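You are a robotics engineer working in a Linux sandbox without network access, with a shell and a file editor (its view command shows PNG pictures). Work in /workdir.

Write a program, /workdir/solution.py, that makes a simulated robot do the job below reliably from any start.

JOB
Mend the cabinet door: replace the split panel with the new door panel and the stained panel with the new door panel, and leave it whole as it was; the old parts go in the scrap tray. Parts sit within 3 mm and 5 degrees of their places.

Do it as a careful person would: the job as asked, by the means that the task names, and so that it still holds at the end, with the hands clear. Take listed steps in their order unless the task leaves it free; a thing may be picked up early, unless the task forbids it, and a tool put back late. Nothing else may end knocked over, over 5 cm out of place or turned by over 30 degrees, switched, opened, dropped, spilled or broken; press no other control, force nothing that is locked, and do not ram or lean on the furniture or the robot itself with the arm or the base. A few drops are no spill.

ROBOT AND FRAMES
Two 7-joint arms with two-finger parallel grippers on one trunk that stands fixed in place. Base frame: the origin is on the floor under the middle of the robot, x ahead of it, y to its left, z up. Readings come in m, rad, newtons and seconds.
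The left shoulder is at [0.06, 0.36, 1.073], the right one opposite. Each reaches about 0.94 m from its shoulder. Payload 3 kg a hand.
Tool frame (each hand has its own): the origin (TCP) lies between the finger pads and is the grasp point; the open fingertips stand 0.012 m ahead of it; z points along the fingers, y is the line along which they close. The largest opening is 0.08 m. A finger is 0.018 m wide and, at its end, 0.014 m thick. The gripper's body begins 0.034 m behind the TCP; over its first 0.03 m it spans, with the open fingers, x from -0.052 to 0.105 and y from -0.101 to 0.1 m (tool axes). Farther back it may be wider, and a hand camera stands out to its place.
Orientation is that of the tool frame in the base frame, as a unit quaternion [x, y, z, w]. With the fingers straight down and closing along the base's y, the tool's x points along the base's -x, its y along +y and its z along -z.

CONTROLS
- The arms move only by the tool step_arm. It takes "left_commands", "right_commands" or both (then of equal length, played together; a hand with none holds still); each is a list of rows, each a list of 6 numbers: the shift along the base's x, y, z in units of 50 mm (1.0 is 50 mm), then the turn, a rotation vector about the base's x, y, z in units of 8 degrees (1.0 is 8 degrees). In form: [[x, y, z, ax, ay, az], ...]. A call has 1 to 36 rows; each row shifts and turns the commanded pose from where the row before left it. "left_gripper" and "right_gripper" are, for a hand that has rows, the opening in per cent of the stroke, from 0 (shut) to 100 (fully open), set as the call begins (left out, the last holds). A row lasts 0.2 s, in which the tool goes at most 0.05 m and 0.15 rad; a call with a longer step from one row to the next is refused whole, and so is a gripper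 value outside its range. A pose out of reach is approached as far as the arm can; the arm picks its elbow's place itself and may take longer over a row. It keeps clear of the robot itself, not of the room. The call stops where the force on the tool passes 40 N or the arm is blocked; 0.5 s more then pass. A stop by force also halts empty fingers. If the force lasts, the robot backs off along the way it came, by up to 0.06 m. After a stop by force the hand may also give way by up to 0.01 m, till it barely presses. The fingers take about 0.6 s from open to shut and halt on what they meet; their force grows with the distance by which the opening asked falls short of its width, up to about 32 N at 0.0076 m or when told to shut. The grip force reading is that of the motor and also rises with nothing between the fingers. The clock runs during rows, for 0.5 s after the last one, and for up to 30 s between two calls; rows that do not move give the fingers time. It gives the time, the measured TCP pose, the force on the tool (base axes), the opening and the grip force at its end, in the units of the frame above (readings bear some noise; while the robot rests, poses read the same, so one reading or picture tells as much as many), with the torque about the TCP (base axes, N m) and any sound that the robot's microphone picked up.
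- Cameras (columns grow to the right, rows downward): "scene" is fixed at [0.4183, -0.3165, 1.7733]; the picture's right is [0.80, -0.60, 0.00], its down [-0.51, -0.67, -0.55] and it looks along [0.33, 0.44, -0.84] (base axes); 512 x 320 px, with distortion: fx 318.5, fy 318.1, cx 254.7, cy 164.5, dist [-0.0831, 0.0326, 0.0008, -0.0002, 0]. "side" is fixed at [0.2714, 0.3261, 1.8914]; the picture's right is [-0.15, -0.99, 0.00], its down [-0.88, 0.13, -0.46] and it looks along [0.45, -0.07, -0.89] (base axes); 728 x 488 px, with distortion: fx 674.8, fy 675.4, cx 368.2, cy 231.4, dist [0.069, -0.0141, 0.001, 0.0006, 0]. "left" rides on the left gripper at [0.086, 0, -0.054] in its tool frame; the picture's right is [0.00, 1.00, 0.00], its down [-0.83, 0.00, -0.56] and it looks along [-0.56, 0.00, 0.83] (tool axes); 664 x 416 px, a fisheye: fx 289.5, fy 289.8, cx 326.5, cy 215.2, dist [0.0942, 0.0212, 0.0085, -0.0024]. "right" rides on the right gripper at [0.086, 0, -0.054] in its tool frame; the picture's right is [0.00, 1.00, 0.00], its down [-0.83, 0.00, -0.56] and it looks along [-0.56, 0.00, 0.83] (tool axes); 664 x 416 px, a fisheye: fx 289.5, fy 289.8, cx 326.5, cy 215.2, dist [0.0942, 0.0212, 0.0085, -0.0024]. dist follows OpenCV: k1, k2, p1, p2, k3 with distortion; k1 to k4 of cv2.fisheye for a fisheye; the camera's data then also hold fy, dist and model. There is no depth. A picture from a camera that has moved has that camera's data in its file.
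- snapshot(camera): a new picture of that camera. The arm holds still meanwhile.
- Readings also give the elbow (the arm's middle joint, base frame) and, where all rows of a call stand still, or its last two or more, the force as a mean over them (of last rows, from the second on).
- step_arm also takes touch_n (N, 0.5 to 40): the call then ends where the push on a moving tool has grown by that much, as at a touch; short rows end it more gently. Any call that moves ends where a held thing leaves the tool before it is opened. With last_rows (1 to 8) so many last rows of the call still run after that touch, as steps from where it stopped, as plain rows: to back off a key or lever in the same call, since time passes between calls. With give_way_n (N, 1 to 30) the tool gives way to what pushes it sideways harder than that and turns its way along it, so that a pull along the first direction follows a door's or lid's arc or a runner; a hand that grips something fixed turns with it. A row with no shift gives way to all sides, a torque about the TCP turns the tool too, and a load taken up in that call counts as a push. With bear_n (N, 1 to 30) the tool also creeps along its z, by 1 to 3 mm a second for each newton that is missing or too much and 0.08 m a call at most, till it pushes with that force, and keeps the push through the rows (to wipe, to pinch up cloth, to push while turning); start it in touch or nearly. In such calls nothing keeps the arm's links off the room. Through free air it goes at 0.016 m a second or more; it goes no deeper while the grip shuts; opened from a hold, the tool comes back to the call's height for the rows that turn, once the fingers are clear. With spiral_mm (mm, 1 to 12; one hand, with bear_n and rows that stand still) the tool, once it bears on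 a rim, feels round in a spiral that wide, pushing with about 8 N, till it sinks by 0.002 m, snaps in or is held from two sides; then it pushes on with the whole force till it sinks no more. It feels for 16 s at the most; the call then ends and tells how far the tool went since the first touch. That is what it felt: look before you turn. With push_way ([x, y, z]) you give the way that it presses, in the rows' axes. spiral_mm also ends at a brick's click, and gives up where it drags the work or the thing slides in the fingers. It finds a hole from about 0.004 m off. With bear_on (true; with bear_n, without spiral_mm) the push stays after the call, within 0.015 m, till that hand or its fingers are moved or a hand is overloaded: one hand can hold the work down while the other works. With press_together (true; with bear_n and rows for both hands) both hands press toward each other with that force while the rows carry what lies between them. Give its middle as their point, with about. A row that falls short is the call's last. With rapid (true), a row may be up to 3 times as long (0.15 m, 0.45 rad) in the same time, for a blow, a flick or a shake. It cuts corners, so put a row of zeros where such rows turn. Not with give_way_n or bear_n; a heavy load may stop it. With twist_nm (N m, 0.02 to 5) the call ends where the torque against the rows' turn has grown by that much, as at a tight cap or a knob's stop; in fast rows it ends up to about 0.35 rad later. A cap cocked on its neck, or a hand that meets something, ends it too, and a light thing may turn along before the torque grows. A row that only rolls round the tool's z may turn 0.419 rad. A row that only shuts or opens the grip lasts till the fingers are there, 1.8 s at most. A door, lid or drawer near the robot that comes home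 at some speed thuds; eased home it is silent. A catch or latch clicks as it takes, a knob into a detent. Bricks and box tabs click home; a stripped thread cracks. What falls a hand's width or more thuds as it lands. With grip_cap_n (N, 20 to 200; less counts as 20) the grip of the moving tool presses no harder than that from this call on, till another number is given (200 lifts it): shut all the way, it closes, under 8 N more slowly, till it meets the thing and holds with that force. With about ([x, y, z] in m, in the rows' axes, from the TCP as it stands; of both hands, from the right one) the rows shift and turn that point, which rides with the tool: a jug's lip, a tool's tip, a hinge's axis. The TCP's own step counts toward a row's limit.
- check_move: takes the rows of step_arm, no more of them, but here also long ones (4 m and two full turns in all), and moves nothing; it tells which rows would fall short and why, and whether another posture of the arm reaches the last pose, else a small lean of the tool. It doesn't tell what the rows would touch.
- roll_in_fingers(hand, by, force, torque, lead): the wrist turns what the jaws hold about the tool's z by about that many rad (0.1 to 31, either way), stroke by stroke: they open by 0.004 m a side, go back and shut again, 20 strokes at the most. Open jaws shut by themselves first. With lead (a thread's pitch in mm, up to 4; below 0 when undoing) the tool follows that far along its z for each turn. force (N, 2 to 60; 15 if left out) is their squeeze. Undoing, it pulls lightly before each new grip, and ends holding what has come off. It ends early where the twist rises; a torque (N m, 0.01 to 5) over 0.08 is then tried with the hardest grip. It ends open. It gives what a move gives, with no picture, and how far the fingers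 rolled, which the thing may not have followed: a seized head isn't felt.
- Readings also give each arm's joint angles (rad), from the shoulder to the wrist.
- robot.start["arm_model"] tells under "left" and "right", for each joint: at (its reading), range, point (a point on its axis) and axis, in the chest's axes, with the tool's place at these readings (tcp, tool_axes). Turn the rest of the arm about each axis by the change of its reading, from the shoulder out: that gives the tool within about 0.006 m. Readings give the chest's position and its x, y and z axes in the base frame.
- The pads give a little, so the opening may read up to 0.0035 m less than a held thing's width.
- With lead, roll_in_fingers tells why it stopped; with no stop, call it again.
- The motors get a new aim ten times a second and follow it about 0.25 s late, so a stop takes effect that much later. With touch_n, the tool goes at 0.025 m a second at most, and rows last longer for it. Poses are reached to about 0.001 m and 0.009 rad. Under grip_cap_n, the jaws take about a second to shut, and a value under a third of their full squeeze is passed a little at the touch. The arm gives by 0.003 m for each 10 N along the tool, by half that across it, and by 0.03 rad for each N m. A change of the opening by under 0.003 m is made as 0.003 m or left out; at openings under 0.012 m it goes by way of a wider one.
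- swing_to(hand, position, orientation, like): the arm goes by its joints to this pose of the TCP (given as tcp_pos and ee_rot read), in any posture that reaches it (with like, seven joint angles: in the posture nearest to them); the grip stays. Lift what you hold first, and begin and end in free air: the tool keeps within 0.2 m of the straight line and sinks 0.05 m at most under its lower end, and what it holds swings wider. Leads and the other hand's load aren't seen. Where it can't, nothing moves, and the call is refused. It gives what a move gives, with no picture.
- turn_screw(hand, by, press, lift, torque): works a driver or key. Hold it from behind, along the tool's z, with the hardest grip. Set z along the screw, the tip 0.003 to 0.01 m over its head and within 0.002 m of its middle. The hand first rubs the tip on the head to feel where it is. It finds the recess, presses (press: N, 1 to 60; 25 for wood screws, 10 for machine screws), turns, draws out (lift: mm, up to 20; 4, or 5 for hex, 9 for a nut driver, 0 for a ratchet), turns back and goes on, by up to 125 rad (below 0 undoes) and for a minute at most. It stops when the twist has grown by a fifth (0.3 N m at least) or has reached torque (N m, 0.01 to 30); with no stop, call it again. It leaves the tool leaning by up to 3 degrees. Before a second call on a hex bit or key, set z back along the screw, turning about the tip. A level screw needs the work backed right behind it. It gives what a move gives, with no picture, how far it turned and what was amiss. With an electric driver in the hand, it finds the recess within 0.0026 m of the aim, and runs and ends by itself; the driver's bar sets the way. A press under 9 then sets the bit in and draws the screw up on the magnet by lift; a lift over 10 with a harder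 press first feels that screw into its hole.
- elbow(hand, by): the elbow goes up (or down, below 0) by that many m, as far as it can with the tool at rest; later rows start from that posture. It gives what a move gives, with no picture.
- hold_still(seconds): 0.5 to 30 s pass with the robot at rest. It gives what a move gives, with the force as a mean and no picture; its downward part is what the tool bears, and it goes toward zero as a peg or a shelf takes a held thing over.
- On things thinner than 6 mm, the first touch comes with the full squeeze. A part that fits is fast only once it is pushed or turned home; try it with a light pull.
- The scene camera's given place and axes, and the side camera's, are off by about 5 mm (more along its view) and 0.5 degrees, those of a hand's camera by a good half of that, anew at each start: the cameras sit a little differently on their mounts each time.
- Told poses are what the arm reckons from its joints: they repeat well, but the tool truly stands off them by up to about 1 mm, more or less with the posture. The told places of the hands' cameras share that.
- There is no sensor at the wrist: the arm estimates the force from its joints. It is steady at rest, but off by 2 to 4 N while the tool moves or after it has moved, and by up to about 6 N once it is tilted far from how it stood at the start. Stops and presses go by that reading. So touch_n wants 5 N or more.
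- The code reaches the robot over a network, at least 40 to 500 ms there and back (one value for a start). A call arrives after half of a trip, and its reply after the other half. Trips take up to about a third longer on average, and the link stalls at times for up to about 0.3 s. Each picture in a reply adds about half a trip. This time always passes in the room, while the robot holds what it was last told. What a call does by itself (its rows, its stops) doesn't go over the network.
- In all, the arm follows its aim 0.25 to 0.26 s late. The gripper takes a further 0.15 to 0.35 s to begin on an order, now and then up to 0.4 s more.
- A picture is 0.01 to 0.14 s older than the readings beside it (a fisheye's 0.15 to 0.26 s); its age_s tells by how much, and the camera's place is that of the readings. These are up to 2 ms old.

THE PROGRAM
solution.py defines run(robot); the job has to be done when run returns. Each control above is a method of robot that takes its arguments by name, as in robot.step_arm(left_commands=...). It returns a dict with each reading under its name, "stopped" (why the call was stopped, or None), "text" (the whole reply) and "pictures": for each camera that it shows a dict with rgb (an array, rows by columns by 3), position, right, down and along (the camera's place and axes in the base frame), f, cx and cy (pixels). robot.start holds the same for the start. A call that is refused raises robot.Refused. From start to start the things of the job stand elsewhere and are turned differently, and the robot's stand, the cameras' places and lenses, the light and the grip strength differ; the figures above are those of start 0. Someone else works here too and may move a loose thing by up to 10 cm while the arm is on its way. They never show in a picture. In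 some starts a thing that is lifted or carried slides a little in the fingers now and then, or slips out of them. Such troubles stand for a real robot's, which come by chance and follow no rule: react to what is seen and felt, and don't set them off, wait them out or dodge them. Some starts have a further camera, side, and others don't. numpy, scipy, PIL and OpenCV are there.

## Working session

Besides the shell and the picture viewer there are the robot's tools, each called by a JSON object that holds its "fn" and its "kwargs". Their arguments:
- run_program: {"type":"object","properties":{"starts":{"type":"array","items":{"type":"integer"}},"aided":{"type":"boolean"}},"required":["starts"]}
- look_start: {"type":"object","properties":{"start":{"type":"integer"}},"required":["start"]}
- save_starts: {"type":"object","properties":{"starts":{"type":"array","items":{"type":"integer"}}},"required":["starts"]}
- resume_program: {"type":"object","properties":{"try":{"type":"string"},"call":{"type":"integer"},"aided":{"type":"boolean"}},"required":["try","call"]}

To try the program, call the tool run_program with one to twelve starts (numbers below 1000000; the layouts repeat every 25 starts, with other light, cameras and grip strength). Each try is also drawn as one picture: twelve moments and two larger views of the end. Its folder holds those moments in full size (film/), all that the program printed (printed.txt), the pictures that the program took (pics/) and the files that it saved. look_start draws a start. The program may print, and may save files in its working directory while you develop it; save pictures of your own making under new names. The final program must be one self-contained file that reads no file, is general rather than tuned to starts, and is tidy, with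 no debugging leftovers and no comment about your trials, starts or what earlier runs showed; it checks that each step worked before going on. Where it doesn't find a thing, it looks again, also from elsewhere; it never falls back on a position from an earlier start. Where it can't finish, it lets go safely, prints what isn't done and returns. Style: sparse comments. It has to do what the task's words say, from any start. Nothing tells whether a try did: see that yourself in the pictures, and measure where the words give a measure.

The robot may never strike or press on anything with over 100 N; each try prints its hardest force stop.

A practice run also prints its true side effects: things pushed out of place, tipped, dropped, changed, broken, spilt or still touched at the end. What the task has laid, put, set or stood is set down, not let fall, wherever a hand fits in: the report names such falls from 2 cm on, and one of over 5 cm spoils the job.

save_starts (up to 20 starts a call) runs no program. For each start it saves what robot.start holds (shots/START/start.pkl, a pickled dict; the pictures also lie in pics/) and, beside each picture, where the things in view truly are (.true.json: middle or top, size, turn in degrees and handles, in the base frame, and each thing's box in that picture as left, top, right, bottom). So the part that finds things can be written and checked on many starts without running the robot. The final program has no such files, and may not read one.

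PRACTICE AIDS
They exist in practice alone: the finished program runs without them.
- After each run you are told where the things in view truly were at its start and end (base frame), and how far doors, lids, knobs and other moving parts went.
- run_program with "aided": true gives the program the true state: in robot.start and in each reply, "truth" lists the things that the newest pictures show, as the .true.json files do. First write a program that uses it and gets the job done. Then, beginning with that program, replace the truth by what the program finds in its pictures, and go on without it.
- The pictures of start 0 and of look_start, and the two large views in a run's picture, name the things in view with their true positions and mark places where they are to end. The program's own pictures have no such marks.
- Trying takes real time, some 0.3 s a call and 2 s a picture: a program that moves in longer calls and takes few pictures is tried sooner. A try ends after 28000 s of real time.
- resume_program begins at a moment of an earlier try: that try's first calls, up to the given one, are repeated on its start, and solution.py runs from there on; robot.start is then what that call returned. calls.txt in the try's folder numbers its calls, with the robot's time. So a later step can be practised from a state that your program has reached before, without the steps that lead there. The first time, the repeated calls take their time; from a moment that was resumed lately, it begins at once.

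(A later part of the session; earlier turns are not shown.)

```bash
cd /workdir && cat off.py exp.py sumlog.sh events.py pics.py; ls runs ex; cat /tmp/t16.py
```

```text
"offline helpers: load the src parts, rebuild Views from logs, overlay"
import pickle, numpy as np, cv2, os
import tools
from tools import save, grid
def lib(*parts):
    g={}
    src=''.join(open('/workdir/src/'+p).read() for p in parts)
    open('/tmp/lib_src.py','w').write(src)
    exec(compile(src,'/tmp/lib_src.py','exec'),g); return g
def log(run):
    out=[]
    with open(f'/workdir/runs/{run}/log.pkl','rb') as f:
        while True:
            try: out.append(pickle.load(f))
            except EOFError: return out
class Fake:
    def __init__(s,start): s.start=start
def views(G,run,L=None,use_mounts=False):
    L=L or log(run); cell=G['Cell'](Fake(L[0])); V=[]
    for i,e in enumerate(L):
        if e['control']=='snapshot':
            cell.reply=e; arm=getattr(cell,e['args']['camera']); other=cell.right if arm is cell.left else cell.left; cell.left.update(); cell.right.update(); v=G["View"](e["pictures"][arm.name],arm.mount,arm.gap,G["hand_things"](other.pose,other.gap)); v.n=i+1; v.arm=arm.name; v.tcp=arm.pose; v.gap=arm.gap; v.where=e['where']; v.truth=e.get('truth')
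            if use_mounts: v.mount=G['Thing']([],e['mounts'][arm.name=='right'])
            V.append(v)
    return cell,V
def true_scene(G,s):
    T=tools.truth(s%25); sh,turn=G['shift'],G['turn']; Th=G['Thing']
    g=lambda n:[t for t in T if t['name']==n]
    D=sh(0.71,g('door rail')[0]['centre'][1],0.842)
    return D,T
def overlay(G,v,things,scene=(),z=2,crop=None,flip=True,gam=0.8,borders=0):
    im=np.ascontiguousarray((255*np.clip(v.picture['rgb']/255.,0,1)**gam).astype(np.uint8))
    x0,y0,x1,y1=crop or (0,0,im.shape[1],im.shape[0])
    x0,y0=max(int(x0),0),max(int(y0),0); x1,y1=int(x1),int(y1)
    im=np.pad(im,((0,600),(0,600),(0,0)))[y0:y1,x0:x1]
    im=cv2.resize(im,None,fx=z,fy=z,interpolation=cv2.INTER_CUBIC)
    cols=[(255,255,0),(0,255,255),(255,0,255),(0,0,255),(255,128,0),(0,255,0)]
    for k,t in enumerate(things):
        p,n=v.outline(t,list(scene))
        if not len(p): continue
        at=v.project(G['carry'](t.pose,p))
        for q in at: cv2.circle(im,tuple(int(round(c*16)) for c in ((q-[x0,y0]+.5)*z-.5)),16,cols[k%6],-1,cv2.LINE_AA,4)
        if borders:
            o,f=v.borders(at,n,t.solids[0].colour,borders)
            for q in (at+o[:,None]*n)[f]: cv2.circle(im,tuple(int(round(c*16)) for c in ((q-[x0,y0]+.5)*z-.5)),12,(255,0,0),-1,cv2.LINE_AA,4)
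    return np.ascontiguousarray(im[::-1,::-1]) if flip else im
def truth_things(G,s):
    T=tools.truth(s%25); sh,turn,Th=G['shift'],G['turn'],G['Thing']
    g=lambda n:[t for t in T if t['name']==n]
    D=sh(0.71,g('door rail')[0]['centre'][1],0.842)
    new=[t for t in g('door panel') if t['centre'][2]<0.82]
    c=np.mean([t['centre'] for t in new],0)
    S=sh(c[0],c[1],0.74)@turn('z',new[0]['yaw']+90)
    t=g('scrap tray inside')[0]; Y=sh(t['top'][0],t['top'][1],0.74)@turn('z',t['yaw']+90)
    W=dict(frame=Th(G['FRAME'],D),jig=Th(G['JIG'],D),rail=Th(G['RAIL'],D@G['RAIL_SEAT']),stand=Th(G['STAND'],S),tray=Th(G['TRAY'],Y))
    for i,p in enumerate(G['PANEL_SEATS']): W['p%d'%i]=Th(G['PANEL'],D@p)
    for i,p in enumerate(G['PEG_SEATS']): W['g%d'%i]=Th(G['PEG'],D@p)
    for i,p in enumerate(G['STAND_SEATS']): W['n%d'%i]=Th(G['PANEL'],S@p)
    return W
def zoom(G,v,P,things,scene=(),r=66,size=450,borders=0):
    c=np.clip(v.project(np.asarray(P,float)).round(),r,[664-r,416-r])
    im=overlay(G,v,things,scene,z=size/(2*r),crop=(c[0]-r,c[1]-r,c[0]+r,c[1]+r),borders=borders)[:size,:size]
    return np.pad(im,((0,size-im.shape[0]),(0,size-im.shape[1]),(0,0)))
ALL=('a_geom.py','b_vision.py','c_arm.py','dbg.py','d_scene.py','e_job.py')
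def job(s,G=None):
    G=G or lib(*ALL); G['note']=lambda *a: None
    J=G['Job'](Fake(tools.start(s%25))); W=truth_things(G,s)
    J.door=J.frame.pose=W['frame'].pose; J.tray.pose=W['tray'].pose; J.stand.pose=W['stand'].pose
    J.things+=[J.tray,J.stand]+J.spares
    return G,J
class Stop(Exception): pass
class Replay:
    "feeds the logged replies back, whatever is asked; stops at call `upto` or when the kind of call differs"
    class Refused(Exception): pass
    def __init__(s,run,upto=10**6):
        s.L=log(run); s.n=0; s.upto=upto; s.start=tools.start(int(run.split('start')[1])%25)
    def _next(s,c):
        if s.n>=min(len(s.L),s.upto): raise Stop(s.n)
        if s.L[s.n]['control']!=c:
            if c=='step_arm': return s.L[s.n-1]
            s.n+=1; return s._next(c)
        s.n+=1; return s.L[s.n-1]
    def step_arm(s,**a): return s._next('step_arm')
    def snapshot(s,**a): return s._next('snapshot')
def replay(run,upto=10**6,hooks={},own=True,notes=None):
    "own: use the run's own solution.py. hooks: {method: f(G,J,R,orig,*args)}"
    if own:
        G={}; src=open(f'/workdir/runs/{run}/solution.py').read(); exec(compile(src,f'/workdir/runs/{run}/solution.py','exec'),G)
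    else: G=lib(*ALL)
    if '_call' in G: G['Cell'].call=G['_call']
    R=Replay(run,upto); G['note']=(lambda *a: print('#%d'%R.n,*a)) if notes else (lambda *a: None)
    J=G['Job'](R)
    for k,f in hooks.items():
        setattr(J,k,(lambda f,o: lambda *a,**kw: f(G,J,R,o,*a,**kw))(f,getattr(J,k)))
    try: J.mend()
    except (Stop,G['Trouble']) as e: print('replay ended',repr(e))
    return G,J,R
def state(run,call):
    "the program's belief right after the given call (just before the next one), as a literal"
    G,J,R=replay(run,upto=call)
    A=[J.frame,J.rail,*J.pegs,*J.panels,J.tray,J.stand,*J.spares]
    ix=lambda b: None if b is None else 'arm' if b is J.arm else [i for i,t in enumerate(A) if t is b][0]
    return dict(things=[(t.local.tolist(),ix(t.base)) for t in A],door=J.door.tolist(),held=ix(J.held),
                mounts=[a.mount.pose.tolist() for a in (J.arm,J.eye)])
"exp.py RUN CALL file : solution.py = the library + the belief at that call + the experiment's body(job)"
import sys,subprocess; from off import *
run,call,f=sys.argv[1],int(sys.argv[2]),sys.argv[3]
S=state(run,call); subprocess.run('./mk.sh',shell=True)
open('solution.py','a').write('\nSTATE = %r\n'%S+'''
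def run(robot):
    J = Job(robot)
    A=[J.frame,J.rail,*J.pegs,*J.panels,J.tray,J.stand,*J.spares]
    get=lambda i: None if i is None else J.arm if i=='arm' else A[i]
    for t,(l,b) in zip(A,STATE['things']): t.local,t.base=np.array(l),get(b)
    J.door=np.array(STATE['door']); J.held=get(STATE['held']); J.things+=[J.tray,J.stand]+J.spares
    for a,m in zip((J.arm,J.eye),STATE['mounts']): a.mount.pose=np.array(m)
    body(J)
'''+open(f).read())
#!/bin/bash
# compact summary of run logs
for r in "$@"; do echo "== $r"; awk '/^#/{n=$1; if ($0~/stopped|heard|fell|lost|left the/ && $0!~/heard: (pop|snap) *$/) {sub(/stopped in row [0-9]+ \((left|right) hand\): the force on the tool changed.*/,"TOUCH"); sub(/<persist:[0-9]+/,""); print}; next} /^(eye|locate|spare|peg in door)/{next} {print n, $0}' runs/$r/log.txt | cut -c1-170 | sed 's/  */ /g'; cat runs/$r/printed.txt | head -5; done
"true events in aided runs: slides in the fingers, things moved"
import sys; from off import *
from scipy.spatial.transform import Rotation as Ro
from scipy.optimize import linear_sum_assignment as lsa
def events(run):
    L=log(run); known=[]; prev=None; print('==',run,'%d calls'%len(L))
    for i,e in enumerate(L):
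        T=[t for t in e.get('truth') or [] if 'centre' in t]
        if e['control']=='snapshot' and False: continue
        p=np.array(e['left_tcp_pos']); R=Ro.from_quat(e['left_ee_rot']).as_matrix(); holding=e['left_grasp_force']>15
        w='<'.join(x.split(':')[0] for x in e['where'][2:5])
        for name in set(t['name'] for t in T):
            A=[t for t in T if t['name']==name]; K=[k for k in known if k['name']==name]
            C=np.array([[min(np.linalg.norm(np.array(t['centre'])-k['c']),np.linalg.norm(R.T@(np.array(t['centre'])-p)-k['l']) if k['held'] else 9) for k in K]+[.5]*len(A) for t in A])
            for a,b in zip(*lsa(C)):
                t=A[a]; c=np.array(t['centre']); l=R.T@(c-p)
                if b>=len(K): known.append(dict(name=name,c=c,l=l,held=False,yaw=t['yaw'],n=i)); continue
                k=K[b]; dw=c-k['c']; dl=l-k['l']; near=np.linalg.norm(l)<{'walnut peg':.02}.get(name,.055) and name not in('panelled door frame','panel stand')
                held=holding and (near or k['held']) and np.linalg.norm(l)<.08
                if k['held'] and holding and np.linalg.norm(dl)>.0025: print(' #%d'%(i+1),w,name,'slid',(dl*1000).round(),'gap',e['left_finger_gap'],'at',c)
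                elif not k['held'] and not held and (np.linalg.norm(dw)>.004 or abs((t['yaw']-k['yaw']+90)%180-90)>4) and not any(x.startswith('scrap') for x in e['where'][:3]): print(' #%d'%(i+1),w,name,'moved',(dw*1000).round(),t['yaw']-k['yaw'],'since #%d'%(k['n']+1),'to',c)
                k.update(c=c,l=l,held=held,yaw=t['yaw'],n=i)
for r in sys.argv[1:]: events(r)
"pics.py RUN n... [crop x0,y0,x1,y1]: the k-th snapshots of a run"
import sys; from off import *
L=log(sys.argv[1]); S=[(i+1,e) for i,e in enumerate(L) if e['control']=='snapshot']
crop=[int(x) for x in sys.argv[-1].split(',')] if ',' in sys.argv[-1] else None
ks=[a for a in sys.argv[2:] if ',' not in a]; ims=[]
for k in ks:
    n,e=[s for s in S if s[0]==int(k[1:])][0] if k[0]=='#' else S[int(k)]
    im=np.ascontiguousarray(list(e['pictures'].values())[0]['rgb'][::-1,::-1])
    if crop: im=cv2.resize(im[crop[1]:crop[3],crop[0]:crop[2]],None,fx=2,fy=2,interpolation=cv2.INTER_CUBIC)
    cv2.putText(im,'#%d'%n,(5,20),0,.6,(255,255,0),2); ims.append(im)
save('a',grid(ims,2 if len(ims)<5 else 3))
ex:
flat1.py
peg1.py
peg2.py

runs:
003_start0
004_start0
005_start0
006_start0
007_start0
008_start0
009_start19
009_start4
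010_start0
010_start13
010_start17
010_start19
010_start22
010_start4
010_start8
010_start9
011_start0
012_start0
013_start1
013_start2
013_start3
013_start4
013_start5
013_start6
014_start3
015_start3
016_start1
016_start4
016_start6
016_start7
016_start8
016_start9
017_start4
018_start2
import sys,time; sys.path.insert(0,'/workdir')
from off import *
G=None
for s in range(25):
    G,J=job(s,G); globals().update({k:v for k,v in G.items() if not k.startswith('__')})
    out=[]
    for i in (0,1):
        p=J.panels[i]; J.rail.base=None; J.rail.pose=J.bench@shift(-.123,0,.021)
        for g in J.pegs: g.base=None; g.pose=J.bench@shift(-.08,.12,.007)
        grips = [(panel_grip(offset, 0, flip),offset,flip) for flip in (0, 180) for offset in (0, 0.019, -0.019)]
        grip=next(g for g in grips if J.room_at(p.pose @ g[0], 0.034, ignore=[p]) > 0.0015)
        out.append(grip[1:]+(round(1000*J.room_at(p.pose @ grip[0], 0.034, ignore=[p]),1),))
        p.base,p.local,J.held=J.arm,inv(grip[0]),p
        try:
            foot,path=J.scrap_plan(); out.append((mm(inv(J.tray.pose)@foot)[1:3],round(1000*min(J.room_at(T,0.08,ignore=J.panels) for T in path)),round(max(J.arm.posture(T)[0] for T in path),3)))
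            p.base=J.tray; p.pose=foot @ shift(-PANEL_HALF[2], 0, PANEL_HALF[0]) @ turn("y", -90)
        except Trouble as t: out.append('FAIL'); p.base=J.tray; p.pose=J.tray.pose
        J.held=None
        try:
            q,g=J.spare_plan(PANEL_SEATS[i]); out.append((mm(g@inv(ALONG))[[1,3]],round(J.arm.posture(q.pose@g)[0],3))); q.base=J.frame; q.local=PANEL_SEATS[i]
        except Trouble as t: out.append('FAIL')
    print(s,str(out if s==0 else [out[k] for k in (1,2,4,5)]).replace('array','').replace('np.float64',''))
```

```bash
cd /workdir && ./sumlog.sh runs/016_start4 runs/016_start7 | cut -c1-220; ls runs/016_start4; cat runs/016_start4/printed.txt
```

```text
== runs/016_start4
== runs/016_start7
calls.txt
film
film.png
log.pkl
log.txt
pics
printed.txt
solution.py
Not done: the part caught on its way in.awk: fatal: cannot open file `runs/runs/016_start4/log.txt' for reading: No such file or directory
cat: runs/runs/016_start4/printed.txt: No such file or directory
awk: fatal: cannot open file `runs/runs/016_start7/log.txt' for reading: No such file or directory
cat: runs/runs/016_start7/printed.txt: No such file or directory
```

```bash
cd /workdir && ./sumlog.sh 016_start4 016_start7 016_start9 | cut -c1-220
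```

```text
== 016_start4
#13 marks [np.float64(0.07978851237683249), np.float64(0.39077144917087236), np.float64(0.0)] door [710.4 240.8 841. 0. 0. -0. ] mounts [ 1. -0.7 -4.6 -0.1 0.3 
#21 gauge 0.55 6 [-0.1 0.1 -0.1 0. -0.4 0.1]
#32 gauge 0.57 6 [ 1.9 0. -0.7 0. 0.7 0. ]
#43 gauge 0.86 1 [ 0.3 -0.1 -11.2 -0.2 0.2 -0. ]
#57 gauge 0.75 2 [-0.3 -1.6 1.7 0.4 -0.3 -0.4]
#78 gauge 0.77 1 [ 0.2 1.8 2.6 -0.9 -0. 0. ]
#82 205s shove:860<fit_panel:1022 l [0.7105, 0.3445, 0.8765] F [-1.2, -2.1, 1.9] g 0.0116 TOUCH
#82 feed short 2.2
#83 MISS fit_panel the part caught on its way in
#88 gauge 0.76 1 [ 0. -0.8 0.8 -0.4 0.1 -0.1]
#92 244s shove:860<fit_panel:1022 l [0.7104, 0.3436, 0.8762] F [-1.3, 0.0, 0.2] g 0.0116 TOUCH
#92 feed short 2.7
#93 MISS fit_panel the part caught on its way in
#99 gauge 0.77 1 [ 0.1 -0.1 0.1 -0.2 0. -0.1]
#102 276s shove:860<fit_panel:1022 l [0.7103, 0.3458, 0.9781] F [-1.2, -1.4, -1.5] g 0.0116 TOUCH
#102 feed short 104.6
#103 MISS fit_panel the part caught on its way in
#108 gauge 0.75 1 [-0. 1.2 -0.2 0.4 0. -0.1]
#112 311s shove:860<fit_panel:1022 l [0.71, 0.3446, 0.8762] F [-0.2, 0.3, 2.3] g 0.0116 TOUCH
#112 feed short 2.5
#113 MISS fit_panel the part caught on its way in
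#118 gauge 0.75 3 [-0.1 0.2 -0.2 0.4 0.1 -0.1]
#121 342s shove:860<fit_panel:1022 l [0.7108, 0.345, 0.9783] F [-2.7, -0.1, -2.0] g 0.0116 TOUCH
#121 feed short 104.3
#122 MISS fit_panel the part caught on its way in
Not done: the part caught on its way in.
== 016_start7
#13 marks [np.float64(0.08074981975486661), np.float64(0.39077144917087236), np.float64(0.0)] door [710. 289.8 841.5 0. 0. -0.1] mounts [-0. -3.1 -8.3 0.2 0. 
#21 gauge 0.56 6 [ 0.8 0.1 -1.1 -0. -5.4 0.2]
#32 gauge 0.55 6 [-0.3 0.1 0. -0. 0.3 -0. ]
#43 gauge 0.88 1 [ 0.1 -0. -11.6 -0.3 0.1 0. ]
#57 gauge 0.65 50 [ 0.3 -0.4 0.9 0.5 -0.1 0.1]
#80 gauge 0.68 39 [-0.2 0.2 3.7 0.5 -0.3 -0. ]
#84 229s shove:860<fit_panel:1022 l [0.7106, 0.3926, 0.8761] F [-0.6, -0.1, 4.0] g 0.0115 TOUCH
#84 feed short 2.2
#85 MISS fit_panel the part caught on its way in
#90 gauge 0.69 30 [-0.1 -1. -0.6 0.2 -0. 0. ]
#94 feed short 1.5
#106 gauge 0.76 2 [-0.2 -1. 1.1 0. -0.2 0.1]
#127 gauge 0.74 4 [-0.3 -0.2 2.1 0.4 -0.1 0.2]
#130 feed short 1.6
#143 gauge 0.81 1 [ 0.1 0.5 1.8 -0.3 -0. 0. ]
#146 rail y -1.2
#148 gauge 0.84 1 [ 0. 0. -0.4 -0. 0. 0. ]
#148 feed short -0.4
#159 gauge 0.76 1 [-0.1 0. 0.6 -0. -0.4 -0. ]
#162 peg depth -9.1
#163 snap False
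#166 peg home [-5. 0. 0. 0. 0. 0.]
#178 gauge 0.75 3 [ 1.5 0. 0.4 -0. -0.7 -0. ]
#181 peg depth -9.1
#182 snap True
#185 peg home [ 0.1 0. -0. -0. -0. -0. ]
== 016_start9
#13 marks [np.float64(0.0783465513097813), np.float64(0.38908916125931264), np.float64(0.0)] door [709.8 240.2 840.5 0. 0. -0.1] mounts [-4.6 0.9 2.9 0.1 -0.1 -
#21 gauge 0.38 6 [ 1. 0.1 0. -0. 0.4 0.1]
#32 gauge 0.32 6 [0.2 0.1 0.2 0. 1.6 0.1]
#43 gauge 0.82 1 [ 0.3 -0.2 0.8 0.2 0.2 -0.1]
#57 gauge 0.67 42 [ 0. -1.1 0.9 0.5 0.2 -0.2]
#79 gauge 0.68 34 [ 0.2 -0.8 2.9 -0.2 0.4 -0.1]
#83 feed short 1.9
#95 gauge 0.83 1 [-0. -1.6 1.8 0.7 -0.3 -0. ]
#116 gauge 0.8 1 [ 0.2 0.3 2.9 0.1 0.4 -0.1]
#119 274s shove:860<fit_panel:1022 l [0.7095, 0.2409, 0.8759] F [0.8, -1.6, 2.5] g 0.0115 TOUCH
#119 feed short 2.2
#120 MISS fit_panel the part caught on its way in
#125 gauge 0.81 1 [ 0.1 -0.6 -0.1 0.1 -0.1 -0. ]
#128 feed short 1.9
#141 gauge 0.81 1 [ 0.3 -0.8 1.6 -0. 0.1 -0.2]
#144 rail y -1.6
#146 gauge 0.8 1 [ 0.1 0. -0.3 0.3 0. 0.1]
#146 feed short 0.3
#156 gauge 0.67 6 [ 0.1 0.2 0.6 -0. 0.4 0.1]
#159 peg depth -9.5
#160 snap False
#163 peg home [-1.1 0. 0. -0. -0. 0. ]
#171 gauge 0.67 6 [-0.8 0.2 0.2 0. 0.1 0.1]
#174 peg depth -8.2
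#175 snap True
#178 peg home [ 0.3 0. 0. 0. 0. -0. ]
```

View /workdir/runs/016_start9/film.png

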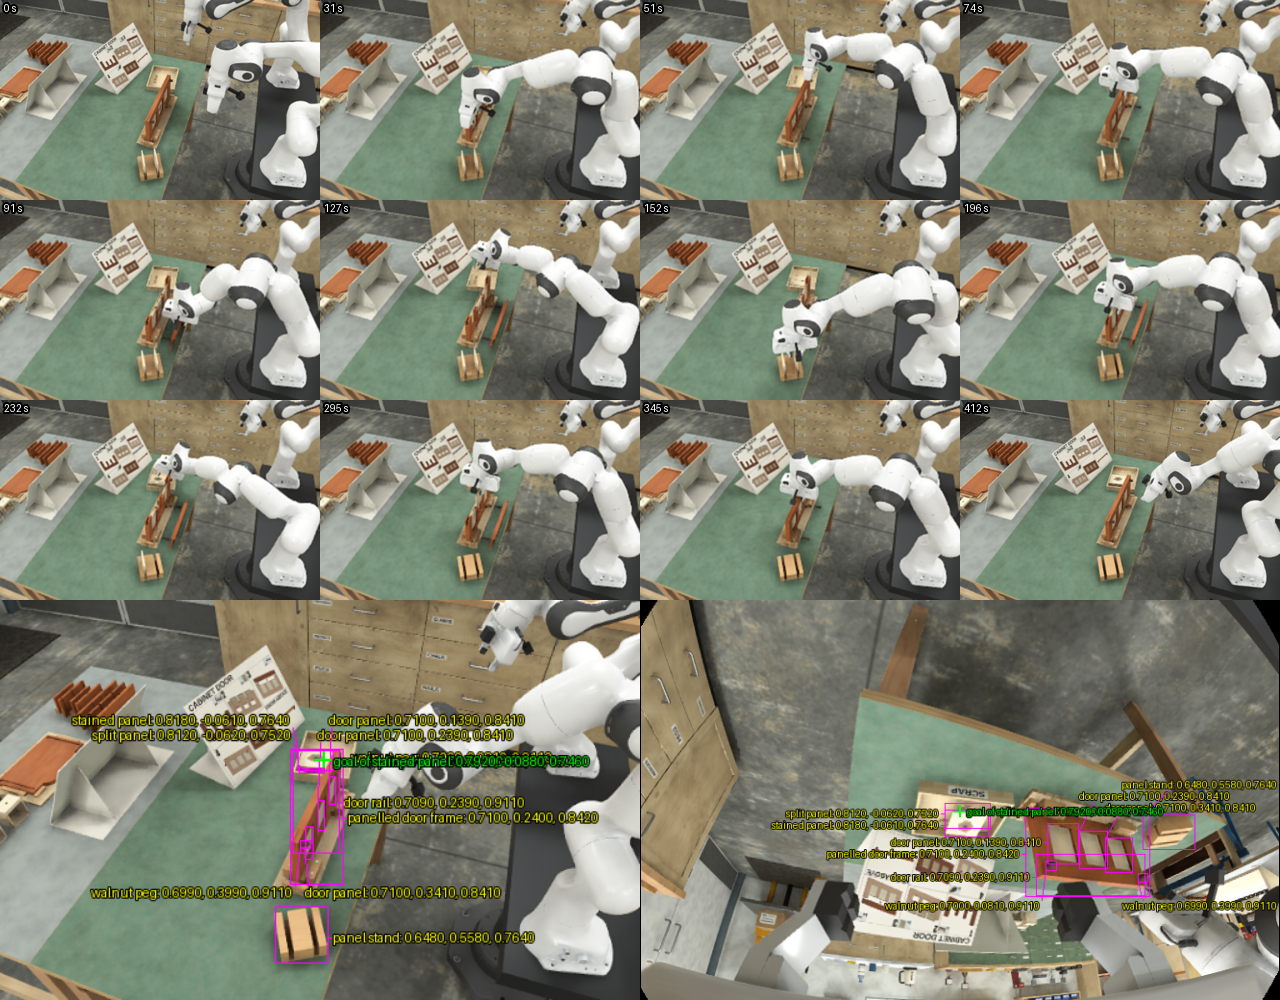

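```bash
cd /workdir && python3 events.py 013_start{1,2,3,4,5,6} 016_start{1,4,6,7,8,9} 2>&1 | cut -c1-150
```

```text
== 013_start1 183 calls
== 013_start2 124 calls
 #98 go<approach<scrap stained panel slid [-0.  1.  5.] gap 0.0113 at [ 0.722 -0.09   0.882]
 #113 fit_panel<persist<mend door panel slid [-22.   1.  28.] gap 0.0048 at [0.742 0.541 0.822]
 #114 go<bring<fit_panel door panel slid [-10.  -0. -13.] gap 0.005 at [0.711 0.263 0.95 ]
== 013_start3 257 calls
== 013_start4 66 calls
== 013_start5 250 calls
== 013_start6 59 calls
== 016_start1 143 calls
 #58 go<approach<scrap split panel slid [ 2. -1.  2.] gap 0.0112 at [0.765 0.12  1.011]
 #112 go<bring<line_up door panel slid [ 0. -0.  3.] gap 0.0112 at [0.71  0.291 0.969]
 #128 go<bring<line_up door rail slid [ -0.   5. 137.] gap 0.0 at [0.592 0.289 0.75 ]
 #128 go<bring<line_up walnut peg moved [ 6. -1.  0.] 1.0 since #127 to [0.635 0.405 0.747]
 #128 go<bring<line_up walnut peg moved [  0. -22.   0.] -78.0 since #127 to [0.63  0.151 0.747]
== 016_start4 122 calls
 #42 lift_rail<persist<mend door rail slid [-0.  0. 11.] gap 0.0211 at [0.711 0.24  0.955]
 #58 go<approach<scrap split panel slid [1. 1. 2.] gap 0.0114 at [ 0.778 -0.084  0.872]
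== 016_start6 127 calls
== 016_start7 188 calls
 #42 lift_rail<persist<mend door rail slid [ 1.  0. 12.] gap 0.0211 at [0.71  0.291 0.954]
 #163 fit_peg<persist<mend walnut peg slid [ 4.  0. -1.] gap 0.0134 at [0.697 0.448 0.911]
== 016_start8 191 calls
 #185 fit_peg<persist<mend walnut peg slid [ 4.  0. -0.] gap 0.0134 at [0.697 0.081 0.911]
== 016_start9 181 calls
 #160 fit_peg<persist<mend walnut peg slid [ 3. -0. -1.] gap 0.0136 at [0.7   0.398 0.911]
```

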